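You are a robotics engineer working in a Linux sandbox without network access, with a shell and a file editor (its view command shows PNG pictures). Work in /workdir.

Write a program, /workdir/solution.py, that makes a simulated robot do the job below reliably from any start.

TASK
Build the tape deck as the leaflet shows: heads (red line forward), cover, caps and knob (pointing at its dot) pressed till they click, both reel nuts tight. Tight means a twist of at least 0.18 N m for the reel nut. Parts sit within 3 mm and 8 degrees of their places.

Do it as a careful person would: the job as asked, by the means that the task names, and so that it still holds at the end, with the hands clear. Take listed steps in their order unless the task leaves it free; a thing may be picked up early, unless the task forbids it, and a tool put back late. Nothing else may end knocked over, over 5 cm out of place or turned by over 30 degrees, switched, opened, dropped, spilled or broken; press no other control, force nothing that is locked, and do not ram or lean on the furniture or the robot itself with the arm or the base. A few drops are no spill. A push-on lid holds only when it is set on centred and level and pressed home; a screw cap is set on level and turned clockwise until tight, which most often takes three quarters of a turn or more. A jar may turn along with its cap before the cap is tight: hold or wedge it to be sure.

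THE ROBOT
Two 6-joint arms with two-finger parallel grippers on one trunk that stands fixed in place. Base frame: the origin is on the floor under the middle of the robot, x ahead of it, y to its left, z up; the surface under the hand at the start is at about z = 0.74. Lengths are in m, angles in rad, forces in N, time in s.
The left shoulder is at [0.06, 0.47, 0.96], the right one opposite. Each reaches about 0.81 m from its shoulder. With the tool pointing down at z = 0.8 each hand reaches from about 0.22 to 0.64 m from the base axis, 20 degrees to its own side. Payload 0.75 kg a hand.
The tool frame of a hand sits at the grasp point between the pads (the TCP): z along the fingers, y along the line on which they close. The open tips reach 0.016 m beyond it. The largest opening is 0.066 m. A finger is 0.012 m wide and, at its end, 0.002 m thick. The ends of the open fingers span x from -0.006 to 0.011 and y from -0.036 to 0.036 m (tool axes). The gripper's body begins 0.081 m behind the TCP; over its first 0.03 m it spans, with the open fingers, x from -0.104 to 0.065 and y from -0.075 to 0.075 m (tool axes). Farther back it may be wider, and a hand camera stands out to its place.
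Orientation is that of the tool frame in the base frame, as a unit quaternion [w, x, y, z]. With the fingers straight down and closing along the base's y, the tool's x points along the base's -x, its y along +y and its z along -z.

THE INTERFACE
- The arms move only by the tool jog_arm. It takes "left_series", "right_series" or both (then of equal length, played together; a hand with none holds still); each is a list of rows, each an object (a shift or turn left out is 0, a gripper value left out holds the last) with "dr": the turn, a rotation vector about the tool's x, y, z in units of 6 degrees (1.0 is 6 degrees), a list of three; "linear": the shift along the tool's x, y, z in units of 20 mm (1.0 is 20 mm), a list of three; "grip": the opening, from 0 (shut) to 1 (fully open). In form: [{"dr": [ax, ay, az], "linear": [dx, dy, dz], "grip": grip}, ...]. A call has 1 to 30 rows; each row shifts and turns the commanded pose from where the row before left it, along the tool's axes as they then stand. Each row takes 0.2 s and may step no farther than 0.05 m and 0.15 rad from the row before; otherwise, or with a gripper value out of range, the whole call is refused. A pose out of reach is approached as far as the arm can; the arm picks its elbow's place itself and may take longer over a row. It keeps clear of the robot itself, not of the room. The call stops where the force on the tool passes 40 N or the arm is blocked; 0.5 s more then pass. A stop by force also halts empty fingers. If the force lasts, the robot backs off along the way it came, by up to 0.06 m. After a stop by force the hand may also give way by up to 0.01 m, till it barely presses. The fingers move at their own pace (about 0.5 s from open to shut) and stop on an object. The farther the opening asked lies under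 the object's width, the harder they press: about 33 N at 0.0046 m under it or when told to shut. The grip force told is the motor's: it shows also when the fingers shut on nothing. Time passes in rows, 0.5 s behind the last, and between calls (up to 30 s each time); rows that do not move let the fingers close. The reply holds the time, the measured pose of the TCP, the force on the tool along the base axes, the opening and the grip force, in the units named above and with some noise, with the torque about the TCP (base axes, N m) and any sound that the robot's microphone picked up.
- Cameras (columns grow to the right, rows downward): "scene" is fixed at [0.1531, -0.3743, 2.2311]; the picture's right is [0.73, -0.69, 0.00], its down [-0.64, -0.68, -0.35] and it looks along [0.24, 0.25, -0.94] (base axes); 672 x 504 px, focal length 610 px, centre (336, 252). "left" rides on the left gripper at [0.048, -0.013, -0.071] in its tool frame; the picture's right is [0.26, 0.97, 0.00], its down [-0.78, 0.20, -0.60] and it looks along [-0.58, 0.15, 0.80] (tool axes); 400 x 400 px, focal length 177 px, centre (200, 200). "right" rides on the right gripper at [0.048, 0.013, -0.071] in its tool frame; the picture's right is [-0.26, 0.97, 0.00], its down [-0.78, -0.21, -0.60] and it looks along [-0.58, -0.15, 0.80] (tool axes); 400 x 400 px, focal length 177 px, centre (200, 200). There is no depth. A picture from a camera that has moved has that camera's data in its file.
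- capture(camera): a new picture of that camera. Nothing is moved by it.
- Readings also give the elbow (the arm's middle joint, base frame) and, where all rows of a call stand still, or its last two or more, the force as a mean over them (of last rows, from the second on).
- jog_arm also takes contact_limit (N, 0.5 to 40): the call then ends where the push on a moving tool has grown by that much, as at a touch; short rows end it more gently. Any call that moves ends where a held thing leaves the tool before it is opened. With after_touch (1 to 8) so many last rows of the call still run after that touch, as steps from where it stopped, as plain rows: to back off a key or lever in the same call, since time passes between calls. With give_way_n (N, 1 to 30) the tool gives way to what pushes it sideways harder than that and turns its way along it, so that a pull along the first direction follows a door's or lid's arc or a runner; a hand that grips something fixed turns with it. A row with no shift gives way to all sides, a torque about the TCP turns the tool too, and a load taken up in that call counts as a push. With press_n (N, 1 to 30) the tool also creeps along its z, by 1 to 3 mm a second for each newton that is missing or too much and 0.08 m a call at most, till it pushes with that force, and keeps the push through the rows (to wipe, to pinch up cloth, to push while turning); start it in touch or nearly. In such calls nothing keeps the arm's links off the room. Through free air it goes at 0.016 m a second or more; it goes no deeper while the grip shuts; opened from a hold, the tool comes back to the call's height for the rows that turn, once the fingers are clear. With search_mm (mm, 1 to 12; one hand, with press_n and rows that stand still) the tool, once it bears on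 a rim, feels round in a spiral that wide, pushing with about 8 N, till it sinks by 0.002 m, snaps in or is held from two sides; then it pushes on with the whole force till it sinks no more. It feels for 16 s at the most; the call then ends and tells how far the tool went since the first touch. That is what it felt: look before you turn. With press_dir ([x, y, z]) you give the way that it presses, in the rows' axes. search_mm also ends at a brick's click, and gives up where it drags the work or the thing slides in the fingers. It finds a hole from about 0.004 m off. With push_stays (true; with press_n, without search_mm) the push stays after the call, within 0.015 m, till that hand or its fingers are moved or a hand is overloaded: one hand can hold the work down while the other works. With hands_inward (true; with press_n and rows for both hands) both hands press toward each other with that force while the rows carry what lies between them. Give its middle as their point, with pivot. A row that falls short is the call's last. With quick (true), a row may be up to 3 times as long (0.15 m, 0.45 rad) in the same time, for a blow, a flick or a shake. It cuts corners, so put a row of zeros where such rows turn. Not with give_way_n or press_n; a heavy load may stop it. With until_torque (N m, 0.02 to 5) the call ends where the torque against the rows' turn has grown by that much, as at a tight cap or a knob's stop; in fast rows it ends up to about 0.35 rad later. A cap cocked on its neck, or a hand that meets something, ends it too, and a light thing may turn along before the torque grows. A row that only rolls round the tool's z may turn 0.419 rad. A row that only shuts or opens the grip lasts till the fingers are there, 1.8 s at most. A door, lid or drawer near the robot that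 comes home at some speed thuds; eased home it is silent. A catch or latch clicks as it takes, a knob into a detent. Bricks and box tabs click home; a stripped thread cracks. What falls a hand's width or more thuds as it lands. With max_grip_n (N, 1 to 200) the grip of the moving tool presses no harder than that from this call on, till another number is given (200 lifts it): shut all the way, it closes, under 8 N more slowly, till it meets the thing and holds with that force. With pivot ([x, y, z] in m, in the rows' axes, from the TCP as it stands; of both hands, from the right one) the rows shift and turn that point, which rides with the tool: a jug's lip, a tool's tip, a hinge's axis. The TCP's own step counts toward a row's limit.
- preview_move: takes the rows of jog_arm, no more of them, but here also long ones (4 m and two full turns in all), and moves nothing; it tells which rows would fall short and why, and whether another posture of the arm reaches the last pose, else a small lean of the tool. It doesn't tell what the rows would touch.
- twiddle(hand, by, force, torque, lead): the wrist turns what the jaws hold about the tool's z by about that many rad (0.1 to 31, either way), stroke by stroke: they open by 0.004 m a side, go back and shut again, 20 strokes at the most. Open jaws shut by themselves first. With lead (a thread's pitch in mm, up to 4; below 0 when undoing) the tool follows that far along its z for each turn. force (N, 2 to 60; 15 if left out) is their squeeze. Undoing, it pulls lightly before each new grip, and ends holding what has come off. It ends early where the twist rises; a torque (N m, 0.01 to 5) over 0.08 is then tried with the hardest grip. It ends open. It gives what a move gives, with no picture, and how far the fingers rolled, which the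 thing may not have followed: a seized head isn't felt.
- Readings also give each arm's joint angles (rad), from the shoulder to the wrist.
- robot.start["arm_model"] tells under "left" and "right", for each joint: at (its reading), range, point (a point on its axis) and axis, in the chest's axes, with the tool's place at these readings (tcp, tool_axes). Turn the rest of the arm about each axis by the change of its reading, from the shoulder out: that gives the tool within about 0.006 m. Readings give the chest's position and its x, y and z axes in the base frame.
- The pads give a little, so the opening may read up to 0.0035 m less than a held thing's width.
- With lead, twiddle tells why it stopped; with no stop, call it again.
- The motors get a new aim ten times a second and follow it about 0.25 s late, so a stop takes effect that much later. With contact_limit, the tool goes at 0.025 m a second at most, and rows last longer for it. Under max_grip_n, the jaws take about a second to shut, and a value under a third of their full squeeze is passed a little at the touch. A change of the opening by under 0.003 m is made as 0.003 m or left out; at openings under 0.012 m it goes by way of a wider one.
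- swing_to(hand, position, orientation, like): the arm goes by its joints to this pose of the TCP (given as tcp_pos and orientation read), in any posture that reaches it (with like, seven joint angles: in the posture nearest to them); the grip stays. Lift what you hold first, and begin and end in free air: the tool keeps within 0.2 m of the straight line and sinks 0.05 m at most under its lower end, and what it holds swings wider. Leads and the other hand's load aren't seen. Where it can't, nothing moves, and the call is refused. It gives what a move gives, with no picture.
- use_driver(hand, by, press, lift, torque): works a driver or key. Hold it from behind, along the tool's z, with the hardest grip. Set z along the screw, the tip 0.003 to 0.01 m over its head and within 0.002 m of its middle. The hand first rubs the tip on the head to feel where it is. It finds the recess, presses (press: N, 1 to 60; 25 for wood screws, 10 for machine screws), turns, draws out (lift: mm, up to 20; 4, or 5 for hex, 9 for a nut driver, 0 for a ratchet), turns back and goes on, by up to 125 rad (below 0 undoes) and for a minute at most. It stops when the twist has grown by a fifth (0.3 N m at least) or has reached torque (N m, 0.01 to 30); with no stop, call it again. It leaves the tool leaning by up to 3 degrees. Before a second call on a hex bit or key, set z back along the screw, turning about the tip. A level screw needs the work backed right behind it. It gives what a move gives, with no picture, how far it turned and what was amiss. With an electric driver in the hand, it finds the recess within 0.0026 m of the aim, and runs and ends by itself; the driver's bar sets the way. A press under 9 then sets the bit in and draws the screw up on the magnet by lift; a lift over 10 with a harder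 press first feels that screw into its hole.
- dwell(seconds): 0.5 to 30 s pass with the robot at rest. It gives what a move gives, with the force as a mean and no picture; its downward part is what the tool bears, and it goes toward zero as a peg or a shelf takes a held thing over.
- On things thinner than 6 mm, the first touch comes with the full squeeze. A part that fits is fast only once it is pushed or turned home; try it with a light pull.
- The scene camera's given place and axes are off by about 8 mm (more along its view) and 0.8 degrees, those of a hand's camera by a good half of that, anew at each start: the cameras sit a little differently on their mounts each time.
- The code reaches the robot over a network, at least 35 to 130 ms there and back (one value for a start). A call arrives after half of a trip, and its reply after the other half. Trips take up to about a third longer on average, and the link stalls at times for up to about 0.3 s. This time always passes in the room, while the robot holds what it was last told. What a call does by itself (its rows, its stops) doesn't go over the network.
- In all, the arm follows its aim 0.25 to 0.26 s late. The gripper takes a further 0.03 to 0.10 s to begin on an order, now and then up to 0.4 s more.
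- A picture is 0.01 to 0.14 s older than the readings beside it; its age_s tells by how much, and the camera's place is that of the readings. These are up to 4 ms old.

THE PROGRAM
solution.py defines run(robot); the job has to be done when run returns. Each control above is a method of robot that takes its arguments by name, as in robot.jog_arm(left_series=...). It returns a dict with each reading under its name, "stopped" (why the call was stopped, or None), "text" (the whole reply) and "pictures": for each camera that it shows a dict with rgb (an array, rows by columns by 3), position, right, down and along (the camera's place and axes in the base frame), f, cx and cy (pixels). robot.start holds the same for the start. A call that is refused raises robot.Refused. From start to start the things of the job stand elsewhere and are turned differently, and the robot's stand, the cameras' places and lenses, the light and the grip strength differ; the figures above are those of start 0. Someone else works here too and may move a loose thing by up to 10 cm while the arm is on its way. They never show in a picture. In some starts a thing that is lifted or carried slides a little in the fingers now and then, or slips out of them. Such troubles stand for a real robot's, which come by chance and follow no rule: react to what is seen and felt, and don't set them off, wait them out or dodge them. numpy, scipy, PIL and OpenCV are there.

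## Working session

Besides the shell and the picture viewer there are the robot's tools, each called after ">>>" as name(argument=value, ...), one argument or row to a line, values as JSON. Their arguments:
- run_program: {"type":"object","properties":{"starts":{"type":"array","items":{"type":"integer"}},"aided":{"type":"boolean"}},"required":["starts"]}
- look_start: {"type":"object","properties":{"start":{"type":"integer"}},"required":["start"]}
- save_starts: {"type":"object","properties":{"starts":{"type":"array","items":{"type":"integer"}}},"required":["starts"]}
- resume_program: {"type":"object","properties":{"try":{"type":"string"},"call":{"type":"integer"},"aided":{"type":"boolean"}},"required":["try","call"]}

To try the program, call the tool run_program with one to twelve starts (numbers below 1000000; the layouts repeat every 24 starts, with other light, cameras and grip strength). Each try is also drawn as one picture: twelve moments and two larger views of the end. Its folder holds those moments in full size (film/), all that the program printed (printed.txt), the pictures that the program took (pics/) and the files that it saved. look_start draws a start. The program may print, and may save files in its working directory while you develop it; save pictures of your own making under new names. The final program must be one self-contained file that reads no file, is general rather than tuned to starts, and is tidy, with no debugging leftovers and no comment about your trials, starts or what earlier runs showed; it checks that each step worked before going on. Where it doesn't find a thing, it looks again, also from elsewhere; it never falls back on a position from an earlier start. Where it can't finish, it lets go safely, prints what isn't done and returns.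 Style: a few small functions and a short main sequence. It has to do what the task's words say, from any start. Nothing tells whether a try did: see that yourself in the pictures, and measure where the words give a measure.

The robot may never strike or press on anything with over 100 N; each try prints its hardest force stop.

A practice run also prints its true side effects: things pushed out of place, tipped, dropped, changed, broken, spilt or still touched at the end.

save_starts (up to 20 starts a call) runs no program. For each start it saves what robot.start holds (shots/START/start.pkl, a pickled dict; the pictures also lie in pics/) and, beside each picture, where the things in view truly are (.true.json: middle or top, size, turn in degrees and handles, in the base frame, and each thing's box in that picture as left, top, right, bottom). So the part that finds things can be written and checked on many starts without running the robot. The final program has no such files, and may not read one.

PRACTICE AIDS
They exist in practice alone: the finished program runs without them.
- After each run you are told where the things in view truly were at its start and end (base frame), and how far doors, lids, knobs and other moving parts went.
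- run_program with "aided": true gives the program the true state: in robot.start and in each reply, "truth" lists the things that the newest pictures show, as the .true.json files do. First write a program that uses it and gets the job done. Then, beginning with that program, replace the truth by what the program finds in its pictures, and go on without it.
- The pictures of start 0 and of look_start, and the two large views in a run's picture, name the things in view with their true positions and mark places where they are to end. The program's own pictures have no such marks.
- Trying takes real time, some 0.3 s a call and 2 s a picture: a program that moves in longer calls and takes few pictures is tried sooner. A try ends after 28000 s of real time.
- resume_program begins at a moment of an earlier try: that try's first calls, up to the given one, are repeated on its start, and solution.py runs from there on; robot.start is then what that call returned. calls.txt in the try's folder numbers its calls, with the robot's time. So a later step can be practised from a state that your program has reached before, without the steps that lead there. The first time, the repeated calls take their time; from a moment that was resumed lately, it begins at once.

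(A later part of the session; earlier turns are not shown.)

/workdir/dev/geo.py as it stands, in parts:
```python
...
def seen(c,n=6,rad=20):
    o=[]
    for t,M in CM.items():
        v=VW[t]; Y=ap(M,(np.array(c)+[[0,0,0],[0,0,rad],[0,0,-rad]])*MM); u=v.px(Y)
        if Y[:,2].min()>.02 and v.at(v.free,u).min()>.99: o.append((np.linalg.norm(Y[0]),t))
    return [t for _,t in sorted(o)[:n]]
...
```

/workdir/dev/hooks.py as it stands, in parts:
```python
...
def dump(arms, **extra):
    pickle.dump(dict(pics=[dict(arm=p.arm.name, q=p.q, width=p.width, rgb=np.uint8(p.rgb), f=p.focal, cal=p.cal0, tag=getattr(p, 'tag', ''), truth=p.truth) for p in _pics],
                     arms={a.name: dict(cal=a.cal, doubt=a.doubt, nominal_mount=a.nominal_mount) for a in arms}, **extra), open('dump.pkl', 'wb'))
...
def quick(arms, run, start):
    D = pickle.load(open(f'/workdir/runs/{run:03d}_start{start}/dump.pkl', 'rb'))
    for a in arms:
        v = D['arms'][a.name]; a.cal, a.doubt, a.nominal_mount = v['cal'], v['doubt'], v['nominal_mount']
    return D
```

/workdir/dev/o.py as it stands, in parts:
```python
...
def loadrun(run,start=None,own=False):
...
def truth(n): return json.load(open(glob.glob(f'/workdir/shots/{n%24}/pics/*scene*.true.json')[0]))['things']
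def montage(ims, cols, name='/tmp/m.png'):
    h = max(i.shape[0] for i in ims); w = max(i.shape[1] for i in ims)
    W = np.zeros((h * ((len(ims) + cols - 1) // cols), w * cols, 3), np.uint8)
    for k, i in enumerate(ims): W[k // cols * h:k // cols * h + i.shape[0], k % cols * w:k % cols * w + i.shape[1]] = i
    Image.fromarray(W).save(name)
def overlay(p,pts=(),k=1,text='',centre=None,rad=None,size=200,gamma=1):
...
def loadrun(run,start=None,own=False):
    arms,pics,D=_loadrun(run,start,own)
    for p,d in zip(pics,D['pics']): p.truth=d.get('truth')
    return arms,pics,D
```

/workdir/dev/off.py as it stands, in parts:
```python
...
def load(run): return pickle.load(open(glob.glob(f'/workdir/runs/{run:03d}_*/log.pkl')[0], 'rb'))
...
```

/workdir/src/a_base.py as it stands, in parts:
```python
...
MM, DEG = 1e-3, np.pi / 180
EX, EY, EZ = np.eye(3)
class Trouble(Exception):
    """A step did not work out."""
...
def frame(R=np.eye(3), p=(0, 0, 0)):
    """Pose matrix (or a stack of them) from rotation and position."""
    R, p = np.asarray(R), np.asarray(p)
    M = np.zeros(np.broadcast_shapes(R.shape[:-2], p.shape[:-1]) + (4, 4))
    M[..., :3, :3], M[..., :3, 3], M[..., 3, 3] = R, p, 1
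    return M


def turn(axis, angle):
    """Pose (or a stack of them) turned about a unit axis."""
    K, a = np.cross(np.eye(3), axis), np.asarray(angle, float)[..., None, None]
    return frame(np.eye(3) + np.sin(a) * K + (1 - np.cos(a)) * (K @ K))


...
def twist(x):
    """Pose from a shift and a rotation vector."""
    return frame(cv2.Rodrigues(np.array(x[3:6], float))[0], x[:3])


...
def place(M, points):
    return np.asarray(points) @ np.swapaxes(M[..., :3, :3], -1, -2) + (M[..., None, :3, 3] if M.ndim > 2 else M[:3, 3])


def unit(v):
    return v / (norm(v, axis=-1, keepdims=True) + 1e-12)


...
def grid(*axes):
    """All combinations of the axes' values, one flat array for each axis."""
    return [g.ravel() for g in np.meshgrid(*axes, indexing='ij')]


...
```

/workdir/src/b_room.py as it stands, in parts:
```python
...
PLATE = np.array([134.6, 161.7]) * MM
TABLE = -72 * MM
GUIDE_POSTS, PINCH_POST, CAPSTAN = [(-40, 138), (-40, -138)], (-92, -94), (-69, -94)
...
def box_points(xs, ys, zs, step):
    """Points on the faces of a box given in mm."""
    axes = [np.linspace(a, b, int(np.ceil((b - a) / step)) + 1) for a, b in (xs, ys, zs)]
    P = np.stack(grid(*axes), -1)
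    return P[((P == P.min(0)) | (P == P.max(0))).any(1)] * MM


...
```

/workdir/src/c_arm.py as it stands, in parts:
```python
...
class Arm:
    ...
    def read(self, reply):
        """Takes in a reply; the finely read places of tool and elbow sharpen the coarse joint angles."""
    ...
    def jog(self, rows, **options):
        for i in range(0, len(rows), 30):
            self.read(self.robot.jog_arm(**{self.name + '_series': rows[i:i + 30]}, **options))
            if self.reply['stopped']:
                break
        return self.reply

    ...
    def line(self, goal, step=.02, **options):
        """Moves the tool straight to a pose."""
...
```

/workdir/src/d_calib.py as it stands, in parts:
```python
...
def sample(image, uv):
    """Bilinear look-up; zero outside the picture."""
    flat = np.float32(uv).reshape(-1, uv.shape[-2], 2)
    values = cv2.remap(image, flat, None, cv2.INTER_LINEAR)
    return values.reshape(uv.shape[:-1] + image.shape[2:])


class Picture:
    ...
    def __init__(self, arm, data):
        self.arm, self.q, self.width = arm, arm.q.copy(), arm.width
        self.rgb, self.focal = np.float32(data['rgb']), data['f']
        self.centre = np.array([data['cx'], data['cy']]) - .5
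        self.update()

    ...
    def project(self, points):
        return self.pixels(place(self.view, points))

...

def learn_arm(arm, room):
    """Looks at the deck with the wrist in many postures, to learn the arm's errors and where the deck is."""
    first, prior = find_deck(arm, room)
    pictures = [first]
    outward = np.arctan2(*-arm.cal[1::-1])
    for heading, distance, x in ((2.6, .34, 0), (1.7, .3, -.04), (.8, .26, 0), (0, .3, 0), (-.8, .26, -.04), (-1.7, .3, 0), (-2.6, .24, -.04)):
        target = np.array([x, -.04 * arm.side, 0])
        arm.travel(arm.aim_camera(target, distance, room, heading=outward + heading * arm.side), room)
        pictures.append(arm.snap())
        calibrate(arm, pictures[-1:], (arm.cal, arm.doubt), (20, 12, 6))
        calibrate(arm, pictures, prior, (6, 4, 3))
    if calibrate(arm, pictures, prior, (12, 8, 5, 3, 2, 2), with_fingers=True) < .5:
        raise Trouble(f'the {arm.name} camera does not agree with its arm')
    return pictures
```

View /tmp/m.png

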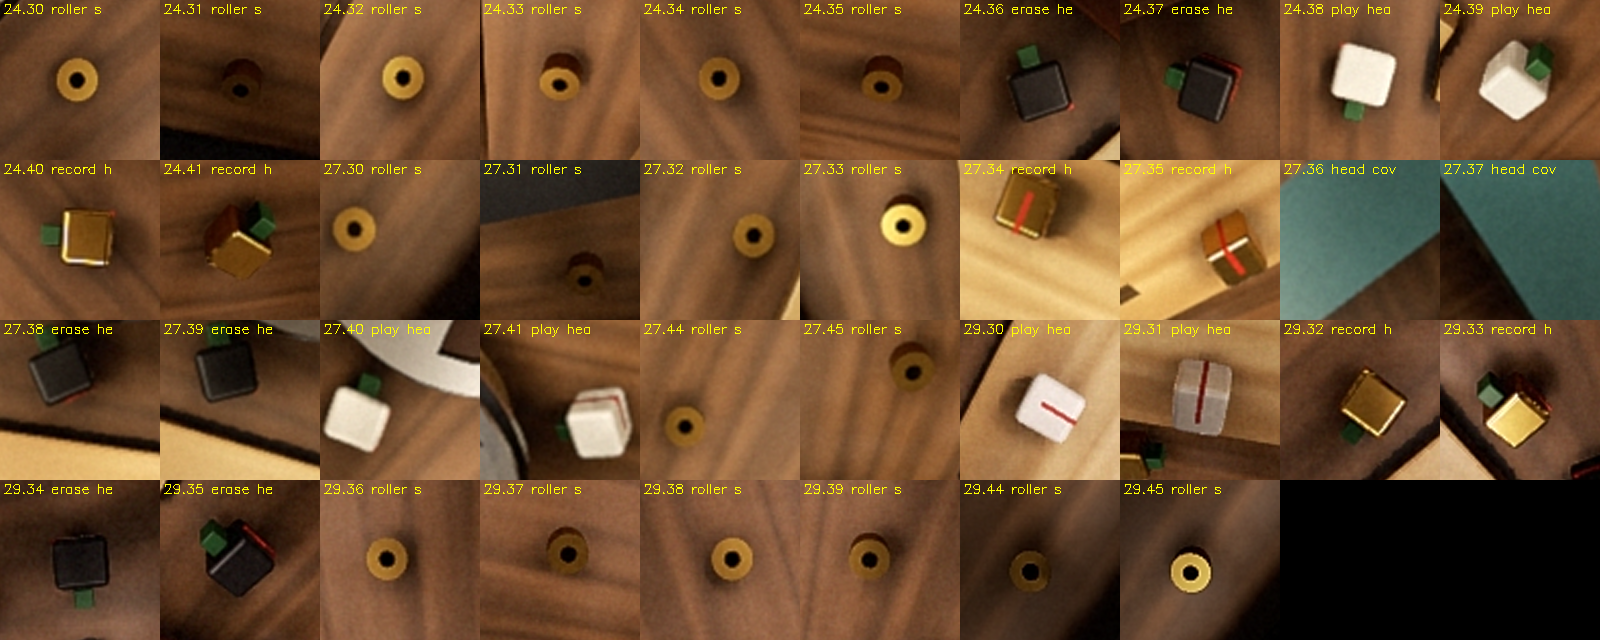

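```bash
cd /workdir && cat > /tmp/a.py <<'E'
exec(open('/workdir/dev/o.py').read())
ims=[]
for s in (25,29):
    arms,pics,D=loadrun(14,s)
    for p in pics:
        if p.tag and p.tag[0]=='close' and not('head' in p.tag[1] or 'spacer' in p.tag[1]):
            T=twist(p.arm.cal[:6])@frame(p=-p.arm.shoulder); c=place(T,np.array(p.tag[2]))
            ims.append(overlay(p,text=f'{s}.{p.index} {p.tag[1][:8]}',centre=c,rad=.08 if p.tag[1].endswith(' reel') else .036,size=160))
montage(ims,10)
for s in (24,25,27,28,29,30,31):
    arms,pics,D=loadrun(14,s); o=[]
    for a in arms.values():
        P=np.stack(grid(np.linspace(0,.12,8),np.linspace(-.14,.14,12),[0]),-1); C=[]
        for p in [p for p in pics if p.arm is a][:8]:
            uv=p.project(P); m=sample(p.free,uv)>.9; C.append(np.median(sample(p.rgb,uv)[m],0))
        C=np.array(C); o+=[np.median(C,0).round(), (np.std(np.log(C/C[:,1:2]),0)).round(3), C[:,1].min().round(),C[:,1].max().round()]
    print(s,*o)
E
python3 /tmp/a.py
```

```text
24 [213. 199. 173.] [0.003 0.    0.005] 191.0 216.0 [216. 205. 183.] [0.006 0.    0.01 ] 186.0 213.0
25 [175. 171. 161.] [0.001 0.    0.005] 166.0 181.0 [208. 203. 191.] [0.002 0.    0.007] 193.0 228.0
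27 [236. 222. 195.] [0.002 0.    0.006] 206.0 237.0 [206. 208. 192.] [0.008 0.    0.025] 178.0 228.0
28 [221. 206. 184.] [0.002 0.    0.005] 191.0 217.0 [194. 170. 144.] [0.016 0.    0.024] 145.0 189.0
29 [212. 196. 180.] [0.003 0.    0.006] 189.0 213.0 [191. 183. 167.] [0.01  0.    0.014] 166.0 195.0
30 [219. 209. 191.] [0.001 0.    0.004] 176.0 219.0 [237. 229. 212.] [0.006 0.    0.011] 201.0 242.0
31 [223. 196. 171.] [0.004 0.    0.008] 186.0 213.0 [216. 204. 184.] [0.01 0.   0.02] 164.0 228.0
```

View /tmp/m.png

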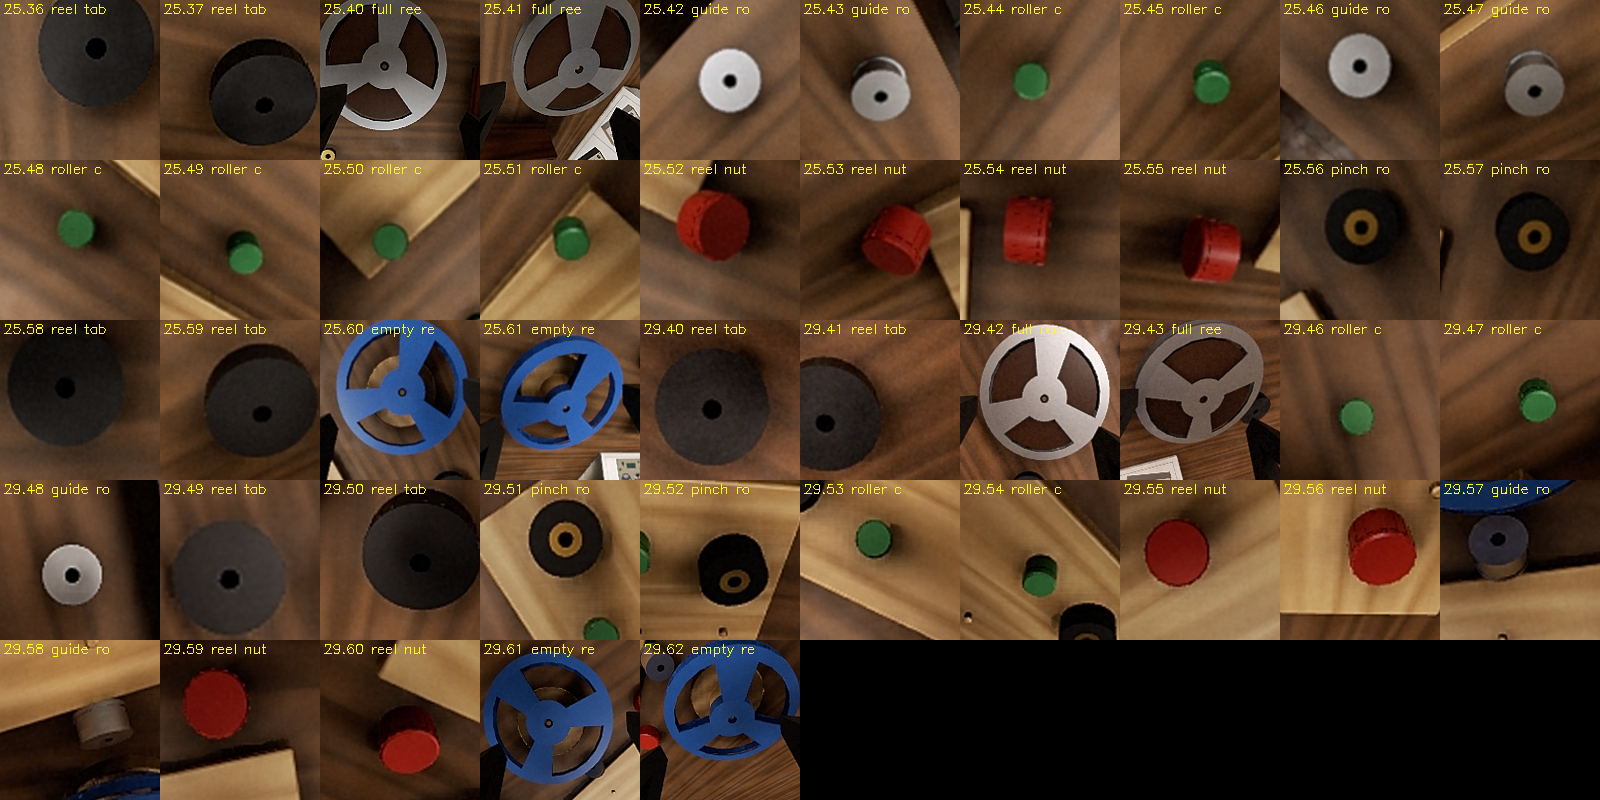

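```bash
cd /workdir
cat > src/e_kinds.py <<'E'


# ---------------------------------------------------------------- what the parts look like (sizes in mm)

def circle(radius, count=20):
    a = np.arange(count) * 2 * np.pi / count
    return np.c_[np.cos(a), np.sin(a), 0 * a] * radius


def rows(*columns):
    """Table whose columns are points, directions or numbers, repeated where only one is given."""
    columns = [np.atleast_2d(np.asarray(c, np.float32)) for c in columns]
    count = max(len(c) for c in columns)
    return np.hstack([np.broadcast_to(c, (count, c.shape[1])) for c in columns])


class Shape:
    """Edges (point, piece, the two faces' normals, worth inside the outline) and painted spots (point, normal, area)."""

    def __init__(self, size, paint, is_round):
        self.size, self.paint, self.is_round = np.array(size) * MM, paint, is_round
        self.edges, self.spots = np.zeros((0, 13), np.float32), {}
        half = np.array(size) / 2
        self.scale = np.sqrt(size[0] * size[1]) * MM
        if is_round:
            self.hull = np.r_[circle(half[0], 12) + half[2] * EZ, circle(half[0], 12) - half[2] * EZ] * MM
        else:
            self.hull = box_points(*np.c_[-half, half], 1000)

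    def edge(self, points, pieces, one, other, worth=1.):
        self.edges = np.r_[self.edges, rows(points * MM, pieces * MM, one, other, worth)]
        return self

    def spot(self, paint, points, normal, area, neutral=.5):
        """Adds spots that count for a pose where the paint shows more than neutral, else against it."""
        points = np.atleast_2d(points)
        new = rows(points * MM, normal, area * MM ** 2 / len(points), neutral)
        self.spots[paint] = np.r_[self.spots.get(paint, new[:0]), new]
        return self

    def ring(self, radius, z, normal, other, worth=1., count=20):
        around = circle(1, count)
        return self.edge(around * radius + z * EZ, np.cross(EZ, around) * radius * 2 * np.pi / count, normal, other, worth)

    def band(self, paint, inner, outer, z, normal, worth=1., neutral=.5, count=10):
        radii = np.sqrt(inner ** 2 + (outer ** 2 - inner ** 2) * np.array([.2, .65]))
        points = np.r_[circle(radii[0], count), place(turn(EZ, np.pi / count), circle(radii[1], count))] + z * EZ
        return self.spot(paint, points, normal, worth * np.pi * (outer ** 2 - inner ** 2), neutral)


def cylinder(diameter, height, paint, holes=(0, 0), hub=0, sides=1.):
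    """A round part with holes of these diameters in top and bottom; sides tells how well its flank shows the paint."""
    shape, r, around = Shape((diameter, diameter, height), paint, True), diameter / 2, circle(1)
    for up, hole in zip((EZ, -EZ), holes):
        z = up[2] * height / 2
        shape.ring(r, z, up, around, .7).band(paint, max(hole, hub) / 2 + .5, r, z, up)
        if hole:
            shape.ring(hole / 2, z, up, up, count=10).band('hole', 0, hole * .4, z, up, 3, .3, 2)
        if hub:
            shape.ring(hub / 2, z, up, up, count=10).band('brass', hole / 2 + 1, hub / 2, z, up, 2, count=5)
        before, after = (place(turn(EZ, a), around) for a in (-np.pi / 20, np.pi / 20))
        shape.edge(around * r + z / 2 * EZ, EZ * height / 2, before, after, 0)
        shape.spot(paint, around[::2] * r + z / 2 * EZ, around[::2], sides * np.pi * r * height)
    return shape


def cuboid(size, paint, bevel=0., sides=1., count=5):
    shape, half = Shape(size, paint, False), np.array(size) / 2
    t = (np.arange(count)[:, None] + .5) / count * 2 - 1
    for a, b, c in (np.roll(np.eye(3), k, 0) for k in range(3)):
        for i, j in ((1, 1), (1, -1), (-1, 1), (-1, -1)):
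            shape.edge((i * a + j * b + t * c) * (half - .3 * bevel), 2 * c * half / count, i * a, j * b, .5)
        u, v = np.array(grid([-.65, 0, .65], [-.65, 0, .65]))[..., None]
        for i in (1, -1):
            shape.spot(paint, (u * a + v * b + i * c) * half, i * c, sides * 4 * (a @ half) * (b @ half))
    return shape


def painted_line(shape, paint, start, end, normal, worth):
    """A thin line that stands out from what is beside it."""
    points = np.linspace(start, end, 6)
    beside = 3.5 * unit(np.cross(normal, np.subtract(end, start)))
    shape.spot(paint, points, normal, worth, .15)
    return shape.spot(paint, np.r_[points + beside, points - beside], normal, -worth, 0)


def head(paint, sides=1.):
    shape = cuboid((22, 20, 20), paint, 2, sides)
    painted_line(shape, 'red', (-10, 0, 10), (-2, 0, 10), EZ, 200)
    painted_line(shape, 'red', (-11, 0, -7), (-11, 0, 9), -EX, 300)
    plug = cuboid((8, 12, 8), 'green').spots['green']
    shape.spot('green', plug[:, :3] / MM - 14 * EZ, plug[:, 3:6], 1000, 0)
    shape.hull = np.r_[shape.hull, box_points((-4, 4), (-6, 6), (-18, -17), 1000)]
    return shape


def reel(paint):
    shape = Shape((127, 127, 12), paint, True)
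    shape.ring(63.5, 6, EZ, circle(1, 40), count=40).ring(63.5, -6, -EZ, circle(1, 40), count=40)
    return shape.ring(4.5, 6, EZ, EZ, count=10).band(paint, 53, 63, 6, EZ, 2, count=20).band(paint, 6, 18, 6, EZ, 2)


SHAPES = {
    'full reel': reel('steel'), 'empty reel': reel('blue'), 'cover': cuboid((48, 130, 36), 'teal', count=8),
    'reel table': cylinder(50, 16, 'black', (9, 9)), 'reel nut': cylinder(28, 18, 'red', (0, 8)),
    'cap': cylinder(16, 13, 'green', (0, 6)), 'guide roller': cylinder(26, 14, 'steel', (7, 7), sides=.3),
    'pinch roller': cylinder(32, 14, 'black', (7, 7), 15), 'spacer': cylinder(16, 10, 'brass', (7, 7), sides=.2),
    'knob': painted_line(cylinder(26, 17, 'black', (0, 6)), 'steel', (2, 0, 8.5), (12, 0, 8.5), EZ, 250),
    'erase head': head('black'), 'record head': head('brass', .5), 'play head': head('steel'),
    'left tray': cuboid((115, 185, 12), 'pine', count=8), 'right tray': cuboid((118, 205, 12), 'pine', count=8)}
E
cat > src/f_vision.py <<'E'


# ---------------------------------------------------------------- finding a shape's pose in pictures

PAINTS = {}
BLURS = (3.2, 1.5, 0)
RANDOM = np.random.default_rng(0)


def tones(rgb):
    """Colours as two hue ratios and a brightness, on a logarithmic scale."""
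    r, g, b = np.moveaxis(np.log(np.asarray(rgb, np.float32) + 12), -1, 0)
    return np.stack([r - g, b - g, .25 * g], -1)


def edge_map(rgb):
    """Direction (as a doubled angle) and sharpness of colour edges, near 1 on any clear edge."""
    r, g, b = np.moveaxis(cv2.GaussianBlur(rgb, (0, 0), .6), -1, 0)
    level = cv2.GaussianBlur(r + g + b, (0, 0), 2.5) + 60
    shares = np.stack([r - g, b - g], -1) / (r + g + b + 40)[..., None]
    slope = [cv2.Scharr(np.dstack([r + g + b, shares]), -1, *d, scale=1 / 32) for d in ((1, 0), (0, 1))]
    dx, dy = (np.dstack([s[..., 0] / level, 6 * s[..., 1:]]) for s in slope)
    doubled = np.dstack([(dy * dy - dx * dx).sum(2), -2 * (dx * dy).sum(2)])
    size = np.sqrt(np.hypot(doubled[..., 0], doubled[..., 1])) + 1e-6
    return doubled / (size * (cv2.dilate(size, np.ones((3, 3))) + .07))[..., None]


def layer(picture, name, level):
    """A picture's map of edges or of one paint at a level of blur, in thousandths."""
    if (name, level) not in picture.layers:
        if BLURS[level]:
            gain = 1 + .45 * BLURS[level] if name == 'edges' else 1
            made = gain * cv2.GaussianBlur(np.float32(layer(picture, name, 2)), (0, 0), BLURS[level] * (1 if name == 'edges' else .6))
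        elif name == 'edges':
            made = 1000 * edge_map(picture.rgb) * picture.free[..., None]
        else:
            made = 1000 * paint_map(picture, name)
        picture.layers[name, level] = np.int16(made)
    return picture.layers[name, level]


def paint_map(picture, name):
    return np.full(picture.free.shape, .5)


def look_up(image, u, v):
    return cv2.remap(image, u, v, cv2.INTER_LINEAR)


def agreement(shape, poses, picture, level):
    """How well each pose of the shape explains the picture: about 1 where all fits, 0 where nothing is seen."""
    M = np.float32(picture.view @ poses)
    R, t = M[:, :3, :3], M[:, :3, 3:]
    eye = -(t * R).sum(1)
    focal, (cx, cy) = np.float32(picture.focal), np.float32(picture.centre)
    size = np.float32(shape.scale * focal / max(np.median(t[:, 2]), .03))

    def project(points):
        x, y, z = np.moveaxis((R.reshape(-1, 3) @ points.T).reshape(len(R), 3, -1) + t, 1, 0)
        zoom = focal / np.maximum(z, .01)
        return x * zoom, y * zoom, zoom

    def facing(points, normals):
        return eye @ normals.T - (points * normals).sum(1)

    E = shape.edges
    u, v, zoom = project(E[:, :3])
    du, dv, dz = np.moveaxis((R.reshape(-1, 3) @ E[:, 3:6].T).reshape(len(R), 3, -1), 1, 0)
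    du, dv = du - u * dz / focal, dv - v * dz / focal
    length = np.sqrt(du * du + dv * dv) + np.float32(1e-9)
    one, other = facing(E[:, :3], E[:, 6:9]) > 0, facing(E[:, :3], E[:, 9:12]) > 0
    found = look_up(layer(picture, 'edges', level), u + cx, v + cy)
    fits = (found[..., 0] * (du * du - dv * dv) + found[..., 1] * (2 * du * dv)) / (1000 * length)
    fits -= np.float32(.15) * length * look_up(picture.free, u + cx, v + cy)
    score = (fits * zoom * ((one ^ other) + (one & other) * E[:, 12])).sum(1) / (3.5 * size)
    for paint, S in shape.spots.items():
        u, v, zoom = project(S[:, :3])
        area = np.maximum(facing(S[:, :3], S[:, 3:6]), 0) * zoom * zoom * zoom * (S[:, 6] / focal)
        shown = look_up(layer(picture, paint, level), u + cx, v + cy) / np.float32(1000) - S[:, 7]
        score += (shown * area * look_up(picture.free, u + cx, v + cy)).sum(1) / size ** 2 * WEIGHT
    return score
WEIGHT = 0

def jitter(poses, noise):
    """Poses shifted and turned about their own origins, along the axes of the frame they are given in."""
    moved = poses.copy()
    moved[:, :3, :3] = Rotation.from_rotvec(noise[:, 3:]).as_matrix() @ poses[:, :3, :3]
    moved[:, :3, 3] += noise[:, :3]
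    return moved


def search(shape, pictures, starts, spread, count=600, rounds=9):
    """Best pose and its agreement, sought around the starts; spread gives the doubt in shift and turn."""
    spread = np.array(spread, float)
    pixel = np.mean([norm(p.camera[:3, 3] - starts[0, :3, 3]) / p.focal for p in pictures])
    one_pixel = np.repeat([pixel, pixel / (.6 * shape.scale)], 3)
    poses = starts[np.arange(count) % len(starts)]
    poses, kept = jitter(poses, RANDOM.normal(size=(count, 6)) * spread), poses[:0]
    few = max(count // 4, 60)
    for step in np.geomspace(2.5, .12, rounds):
        level = 0 if step > 2 else 1 if step > .8 else 2
        poses = np.r_[kept, poses]
        score = np.mean([agreement(shape, poses, p, level) for p in pictures], 0)
        order = np.argsort(-score)
        kept = poses[order[:max(3, int(few * step / 12))]]
        noise = RANDOM.normal(size=(few, 6)) * np.minimum(.6 * step * one_pixel, .5 * spread)
        poses = jitter(kept[np.arange(few) % len(kept)], noise)
    return kept[0], score[order[0]]
E
sed -i "s/        self.centre = np.array(\[data\['cx'\], data\['cy'\]\]) - .5/        self.centre, self.layers = np.array([data['cx'], data['cy']]) - .5, {}/" src/d_calib.py
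cat >> dev/o.py <<'E'

NAME={'roller spacer':'spacer','roller cap':'cap','head cover':'cover'}
def seen_edges(shape,M,p):
    E=shape.edges; eye=place(inv(M),p.camera[:3,3]); f=lambda n:((eye-E[:,:3])*n).sum(1)>0
    a,b=f(E[:,6:9]),f(E[:,9:12]); return place(M,E[(a^b)|(a&b&(E[:,12]>0)),:3])
def marks(shape,M,p):
    o=[np.zeros((0,3))]; eye=place(inv(M),p.camera[:3,3])
    for k,S in shape.spots.items():
        if k in('red','steel') and k!=shape.paint: o.append(place(M,S[(S[:,6]>0)&(((eye-S[:,:3])*S[:,3:6]).sum(1)>0),:3]))
    if 'green' in shape.spots and shape.paint!='green': o.append(place(M,[[0,0,-.018]]))
    return np.concatenate(o)
def show(shape,M,p,text='',size=160,gamma=.8):
    return overlay(p,[seen_edges(shape,M,p),marks(shape,M,p)],text=text,centre=M[:3,3],rad=shape.size.max()*.6+.012,size=size,gamma=gamma)
E
cat > /tmp/a.py <<'E'
exec(open('/workdir/dev/o.py').read())
ims=[];out=[]
for s in (24,25,27,28,29,30,31):
    arms,pics,D=loadrun(14,s)
    for x in D['known']:
        P=[p for p in pics if p.tag and p.tag[0]=='close' and p.tag[2]==x['centre']]
        n=NAME.get(x['name'],x['name'])
        if len(P)<2 or (x['tilt'] not in(0,90)) or (x['tilt'] and 'head' not in n): continue
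        a=P[0].arm; T=twist(a.cal[:6])@frame(p=-a.shoulder); c=place(T,np.array(x['centre'])); sh=SHAPES[n]
        c[2]=x['centre'][2]-.814
        st=frame(p=c)@turn(EZ,np.arange(36)*np.pi/18)@turn(EX,x['tilt']*DEG)
        t=time.time(); M,sc=search(sh,P,st,[.012,.012,.003,0,0,.1*(not sh.is_round)],3000); t=time.time()-t
        out.append((s,n,[p.index for p in P],M,sc,x))
        if s in(24,27): ims+=[show(sh,M,p,f'{n[:6]} {sc:.2f}') for p in P]
pickle.dump(out,open('/tmp/fits.pkl','wb')); print(t)
montage(ims,12)
for n in SHAPES:
    o=[(M[2,3]-x['centre'][2],sc) for s,k,i,M,sc,x in out if k==n]
    if o: o=np.array(o); print(n,len(o),np.percentile(o[:,0],[10,50,90])*1e3,np.percentile(o[:,1],[0,50,100]))
E
python3 /tmp/a.py
```

```text
0.10764312744140625
full reel 7 [-814.51  -813.812 -813.499] [0.549 0.582 0.652]
empty reel 7 [-814.836 -814.564 -813.173] [0.635 0.675 0.694]
cover 1 [-813.915 -813.915 -813.915] [0.714 0.714 0.714]
reel table 14 [-816.982 -816.065 -814.136] [0.27  0.634 0.716]
reel nut 11 [-817.162 -814.617 -812.688] [0.614 0.651 0.675]
cap 19 [-816.37  -814.886 -811.85 ] [0.504 0.668 0.74 ]
guide roller 11 [-815.136 -812.818 -811.021] [0.008 0.711 0.78 ]
pinch roller 7 [-816.201 -815.362 -814.315] [0.824 0.911 0.955]
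spacer 19 [-815.774 -813.915 -812.292] [0.638 0.702 0.92 ]
erase head 7 [-818.952 -814.979 -811.146] [0.241 0.471 0.656]
record head 5 [-816.732 -816.244 -812.773] [0.427 0.444 0.515]
play head 4 [-814.442 -813.305 -810.627] [0.5   0.663 0.774]
```

View /tmp/m.png

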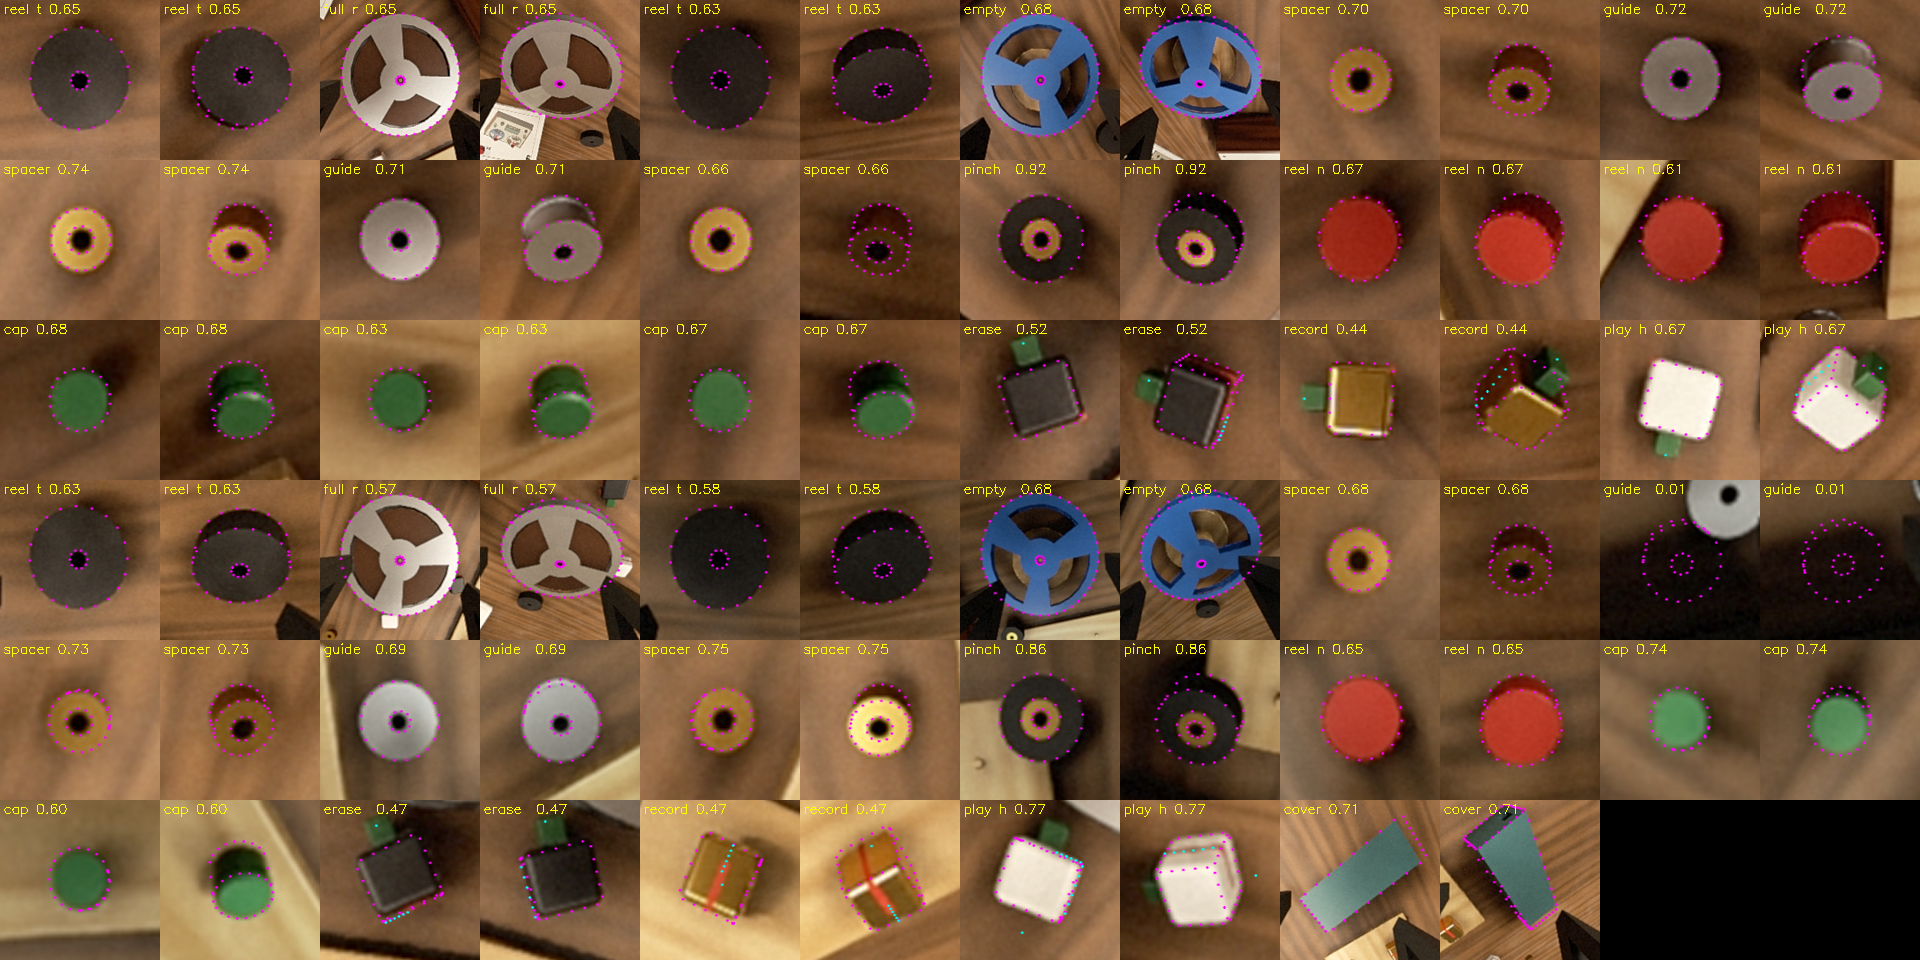

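```bash
cd /workdir && python3 - <<'E'
s=open('src/d_calib.py').read()
s=s.replace('''        raise Trouble(f'the {arm.name} camera does not agree with its arm')
    return pictures
''','''        raise Trouble(f'the {arm.name} camera does not agree with its arm')
    arm.white = plate_colour(pictures)
''')
s=s.replace('''def learn_arm(''','''def plate_colour(pictures):
    """The white plate's colour relative to its green: the cast of light and camera."""
    points = np.stack(grid(np.linspace(0, .12, 8), np.linspace(-.14, .14, 12), [0]), -1)
    colours = np.concatenate([sample(p.rgb, p.project(points))[sample(p.free, p.project(points)) > .9] for p in pictures])
    return np.median(colours / (colours[:, 1:2] + 1), 0)


def learn_arm(''')
open('src/d_calib.py','w').write(s)
s=open('src/b_room.py').read()
s=s.replace('TABLE = -72 * MM','TABLE = -74.5 * MM')
open('src/b_room.py','w').write(s)
s=open('dev/o.py').read()
s=s.replace("    for p,d in zip(pics,D['pics']): p.truth=d.get('truth')\n","    for p,d in zip(pics,D['pics']): p.truth=d.get('truth')\n    for a in arms.values(): a.white=D['arms'][a.name].get('white') if D['arms'][a.name].get('white') is not None else plate_colour([p for p in pics if p.arm is a][:8]) if any(p.arm is a for p in pics) else None\n")
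open('dev/o.py','w').write(s)
E
cat > /tmp/a.py <<'E'
exec(open('/workdir/dev/o.py').read())
out=pickle.load(open('/tmp/fits.pkl','rb')); C={}
for s in (24,25,27,28,29,30,31):
    arms,pics,D=loadrun(14,s)
    for s2,n,idx,M,sc,x in out:
        if s2!=s or sc<.42: continue
        sh=SHAPES[n]
        for p in [pics[i] for i in idx]+[p for p in pics if p.tag=='survey' and p.arm is pics[idx[0]].arm]:
            eye=place(inv(M),p.camera[:3,3])
            if norm(eye)>.36: continue
            for paint,S in sh.spots.items():
                if 'head' in n and paint!=sh.paint: continue
                cos=(unit(eye-S[:,:3])*S[:,3:6]).sum(1); m=cos>.45
                if not m.any(): continue
                uv=p.project(place(M,S[m,:3])); ok=sample(p.free,uv)>.99; top=(place(M,S[m,3:6])-M[:3,3])[:,2]>.5
                c=sample(p.rgb,uv)/p.arm.white
                C.setdefault(paint+(':h' if 'head' in n else ''),[]).append(c[ok&top]); C.setdefault(paint+':side',[]).append(c[ok&~top])
            if M[2,3]<-.061:
                uv=p.project(circle(sh.size[0]*.5+.014,12)+[M[0,3],M[1,3],TABLE]); C.setdefault('wood',[]).append((sample(p.rgb,uv)/p.arm.white)[sample(p.free,uv)>.99])
            elif M[2,3]<-.045:
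                uv=p.project(circle(sh.size[0]*.5+.008,12)+[M[0,3],M[1,3],TABLE+.012]); C.setdefault('pine',[]).append((sample(p.rgb,uv)/p.arm.white)[sample(p.free,uv)>.99])
C={k:np.concatenate(v) for k,v in C.items()}; pickle.dump(C,open('dev/colours.pkl','wb'))
ims=[]
for k in sorted(C):
    c=C[k]
    if len(c)<30: continue
    f=tones(c); im=np.full((200,400,3),255,np.uint8)
    for t in (-1,-.5,0,.5,1):
        col=(150,150,150) if t==0 else (225,225,225)
        cv2.line(im,(int(85+t*70),0),(int(85+t*70),199),col); cv2.line(im,(0,int(100-t*70)),(199,int(100-t*70)),col); cv2.line(im,(int(285+t*70),0),(int(285+t*70),199),col)
    for a,b in zip(f,c):
        col=[int(v) for v in np.clip(b,0,220)]
        cv2.circle(im,(int(85+a[0]*70),int(100-a[1]*70)),1,col,-1); cv2.circle(im,(int(285+a[1]*70),int(199-(a[2]*4-2.4)*60)),1,col,-1)
    cv2.putText(im,k,(3,13),0,.5,(0,0,0),1); ims.append(im)
montage(ims,4)
E
python3 /tmp/a.py
```

```text
(no output)
```

View /tmp/m.png

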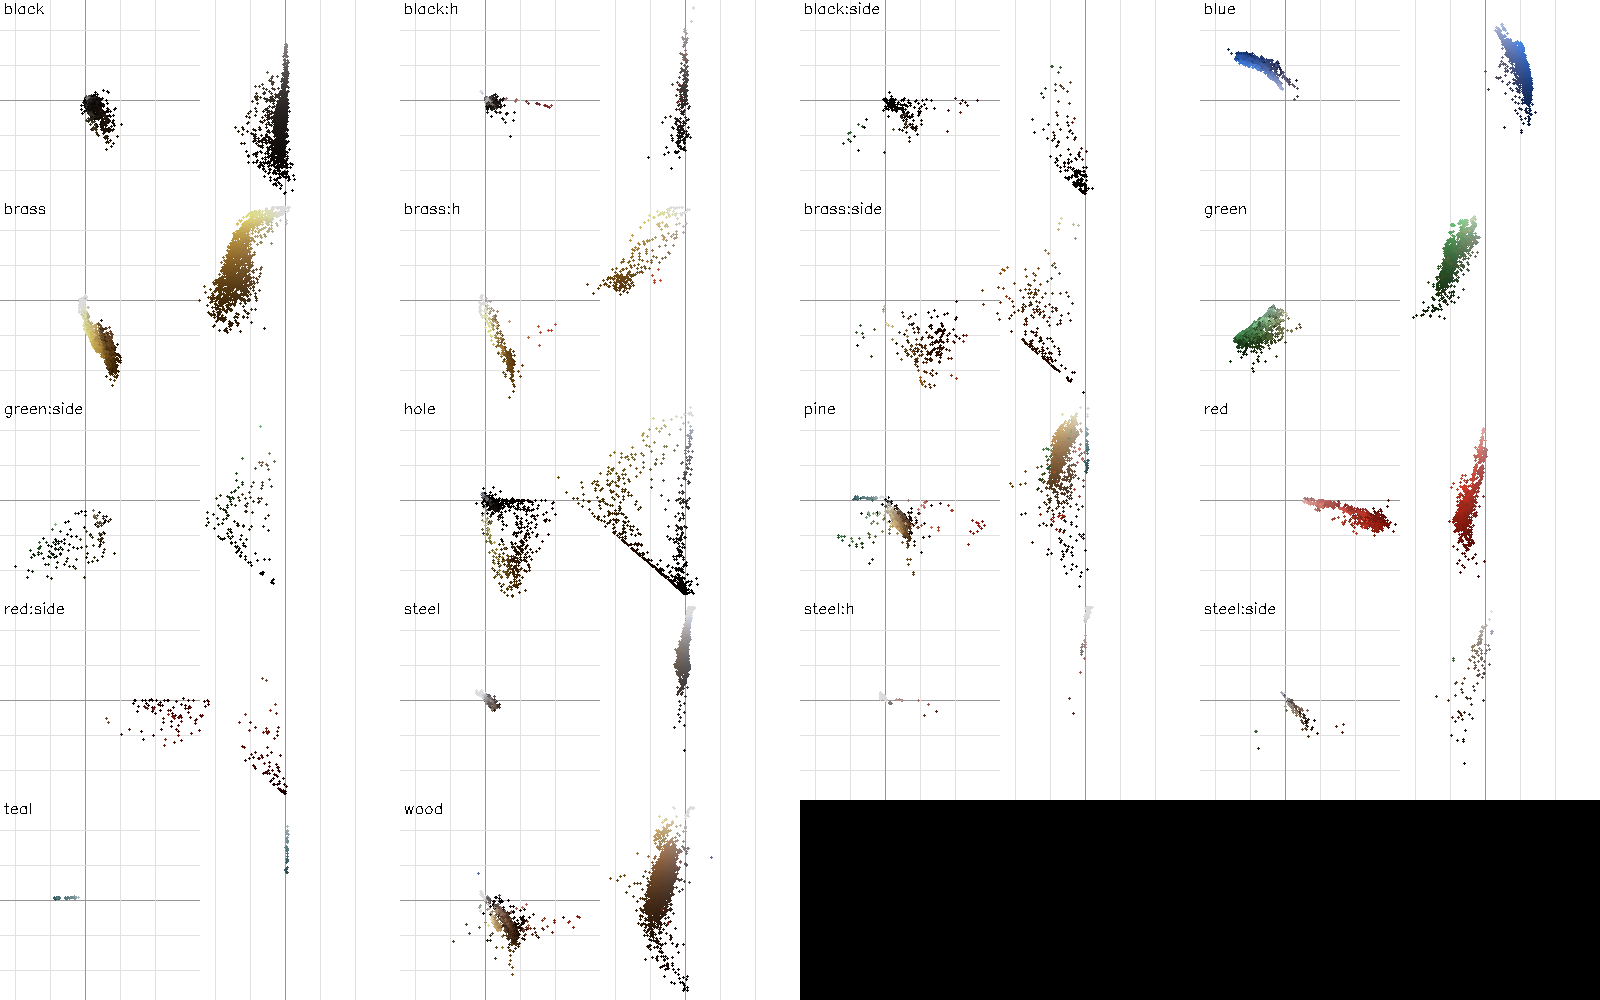

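```bash
cd /workdir && cat > /tmp/a.py <<'E'
exec(open('/workdir/dev/o.py').read())
C=pickle.load(open('dev/colours.pkl','rb'))
for k in sorted(C):
    c=C[k]
    if len(c)<30: continue
    f=tones(c); P=lambda x:np.percentile(x,[3,15,50,85,97]).round(2)
    print('%-11s'%k,'a',P(f[:,0]),'b',P(f[:,1]),'w',P(f[:,0]+f[:,1]),'s',P((f[:,0]-f[:,1])/2),'G',P(c[:,1]).round())
for s in (24,25,27,28,29,30,31):
    arms,pics,D=loadrun(14,s); o=[]
    for a in arms.values():
        F=[]
        for p in pics:
            if p.arm is a and p.tag=='survey':
                uv=p.project(np.stack(grid(np.linspace(-.2,.2,30),-a.side*np.linspace(.22,.6,30),[TABLE]),-1)); F.append(tones(sample(p.rgb,uv)/a.white)[sample(p.free,uv)>.99])
        f=np.concatenate(F); o.append(np.percentile(f[:,0]+f[:,1],[25,50,75])); o.append(np.percentile(f[:,0]-f[:,1],[15,50,85])/2)
    print(s,*o)
E
python3 /tmp/a.py
```

```text
black       a [0.02 0.06 0.1  0.17 0.31] b [-0.38 -0.15 -0.06 -0.01  0.03] w [-0.16 -0.02  0.05  0.09  0.16] s [0.01 0.04 0.08 0.15 0.32] G [ 6. 13. 28. 47. 82.]
black:h     a [0.01 0.03 0.09 0.19 0.67] b [-0.2  -0.1  -0.03  0.02  0.06] w [-0.04 -0.    0.05  0.13  0.62] s [-0.01  0.02  0.06  0.13  0.4 ] G [ 12.  19.  44.  87. 164.]
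black:side  a [-0.41  0.05  0.25  0.45  1.04] b [-0.55 -0.39 -0.12 -0.02  0.02] w [-0.96 -0.06  0.05  0.3   0.97] s [-0.01  0.06  0.19  0.37  0.56] G [ 0.  1.  5. 23. 62.]
blue        a [-0.64 -0.6  -0.52 -0.24 -0.09] b [0.26 0.44 0.56 0.61 0.64] w [-0.06 -0.01  0.06  0.17  0.28] s [-0.63 -0.6  -0.54 -0.34 -0.17] G [ 46.  64.  85. 116. 144.]
brass       a [-0.03  0.06  0.27  0.35  0.41] b [-0.96 -0.83 -0.65 -0.4  -0.06] w [-0.6  -0.51 -0.4  -0.25 -0.09] s [0.01 0.24 0.46 0.58 0.67] G [ 34.  56. 101. 202. 251.]
brass:h     a [-0.06  0.04  0.29  0.38  0.5 ] b [-1.11 -0.96 -0.74 -0.22 -0.02] w [-0.75 -0.59 -0.44 -0.13  0.05] s [0.   0.13 0.54 0.67 0.75] G [ 57.  63.  86. 217. 254.]
brass:side  a [-0.13  0.33  0.63  0.82  1.02] b [-1.2  -0.86 -0.65 -0.39 -0.18] w [-0.79 -0.44 -0.06  0.33  0.62] s [0.12 0.43 0.64 0.79 0.92] G [  5.  10.  28.  57. 119.]
green       a [-0.68 -0.62 -0.44 -0.21 -0.09] b [-0.66 -0.56 -0.47 -0.26 -0.16] w [-1.26 -1.16 -0.91 -0.48 -0.32] s [-0.07 -0.05 -0.01  0.07  0.17] G [ 51.  73. 114. 164. 199.]
green:side  a [-0.76 -0.52 -0.14  0.23  0.3 ] b [-1.02 -0.84 -0.62 -0.32 -0.19] w [-1.64 -1.31 -0.77 -0.14  0.03] s [-0.02  0.06  0.21  0.38  0.51] G [ 5. 12. 30. 60. 95.]
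hole        a [-0.03  0.02  0.19  0.51  0.71] b [-1.23 -0.88 -0.09  0.    0.07] w [-0.88 -0.53  0.02  0.23  0.56] s [-0.04  0.02  0.16  0.64  0.82] G [  0.   0.   8.  70. 165.]
pine        a [-0.26  0.09  0.2   0.29  0.45] b [-0.53 -0.43 -0.33 -0.18  0.02] w [-0.41 -0.19 -0.13 -0.05  0.15] s [-0.07  0.14  0.26  0.35  0.45] G [ 21.  68. 118. 163. 195.]
red         a [0.34 0.6  1.16 1.32 1.4 ] b [-0.39 -0.34 -0.24 -0.07 -0.02] w [0.33 0.53 0.9  1.   1.11] s [0.17 0.33 0.7  0.82 0.88] G [ 16.  27.  42.  96. 135.]
red:side    a [0.6  0.86 1.23 1.52 1.73] b [-0.57 -0.43 -0.16 -0.01  0.  ] w [0.16 0.69 1.01 1.35 1.68] s [0.36 0.49 0.73 0.89 0.96] G [ 0.  1.  6. 22. 38.]
steel       a [-0.06 -0.02  0.03  0.08  0.11] b [-0.08 -0.04  0.01  0.06  0.09] w [0.   0.02 0.04 0.06 0.09] s [-0.08 -0.04  0.01  0.06  0.1 ] G [ 78.  94. 131. 222. 256.]
steel:h     a [-0.06 -0.04 -0.02  0.    0.21] b [-0.04  0.01  0.04  0.05  0.08] w [-0.01  0.01  0.02  0.04  0.22] s [-0.07 -0.04 -0.03 -0.    0.1 ] G [117. 214. 228. 248. 256.]
steel:side  a [-0.04  0.03  0.11  0.31  0.45] b [-0.46 -0.33 -0.11 -0.02  0.08] w [-0.18 -0.04  0.02  0.07  0.17] s [-0.05  0.03  0.11  0.31  0.46] G [ 18.  35. 102. 156. 183.]
teal        a [-0.43 -0.42 -0.32 -0.18 -0.12] b [0.01 0.02 0.03 0.04 0.04] w [-0.41 -0.39 -0.3  -0.15 -0.08] s [-0.23 -0.22 -0.17 -0.11 -0.08] G [ 79.  84. 122. 150. 170.]
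wood        a [0.15 0.25 0.31 0.37 0.43] b [-0.51 -0.41 -0.3  -0.22 -0.14] w [-0.15 -0.06  0.01  0.05  0.09] s [0.16 0.24 0.31 0.39 0.46] G [ 25.  46.  72. 100. 131.]
24 [-0.071  0.006  0.039] [0.126 0.271 0.392] [-0.081 -0.001  0.04 ] [0.14  0.284 0.393]
25 [-0.082 -0.006  0.029] [0.106 0.238 0.342] [-0.067 -0.013  0.023] [0.162 0.261 0.347]
27 [-0.101 -0.025  0.008] [0.123 0.261 0.367] [-0.101 -0.031  0.021] [0.14  0.278 0.379]
28 [-0.042  0.011  0.038] [0.116 0.31  0.39 ] [-0.069  0.006  0.06 ] [0.144 0.293 0.386]
29 [-0.037  0.032  0.062] [0.094 0.255 0.355] [-0.045  0.018  0.061] [0.138 0.275 0.364]
30 [-0.052 -0.006  0.024] [0.06  0.249 0.349] [-0.06  -0.006  0.029] [0.134 0.27  0.36 ]
31 [-0.07   0.009  0.04 ] [0.113 0.247 0.358] [-0.053  0.003  0.04 ] [0.181 0.29  0.371]
```

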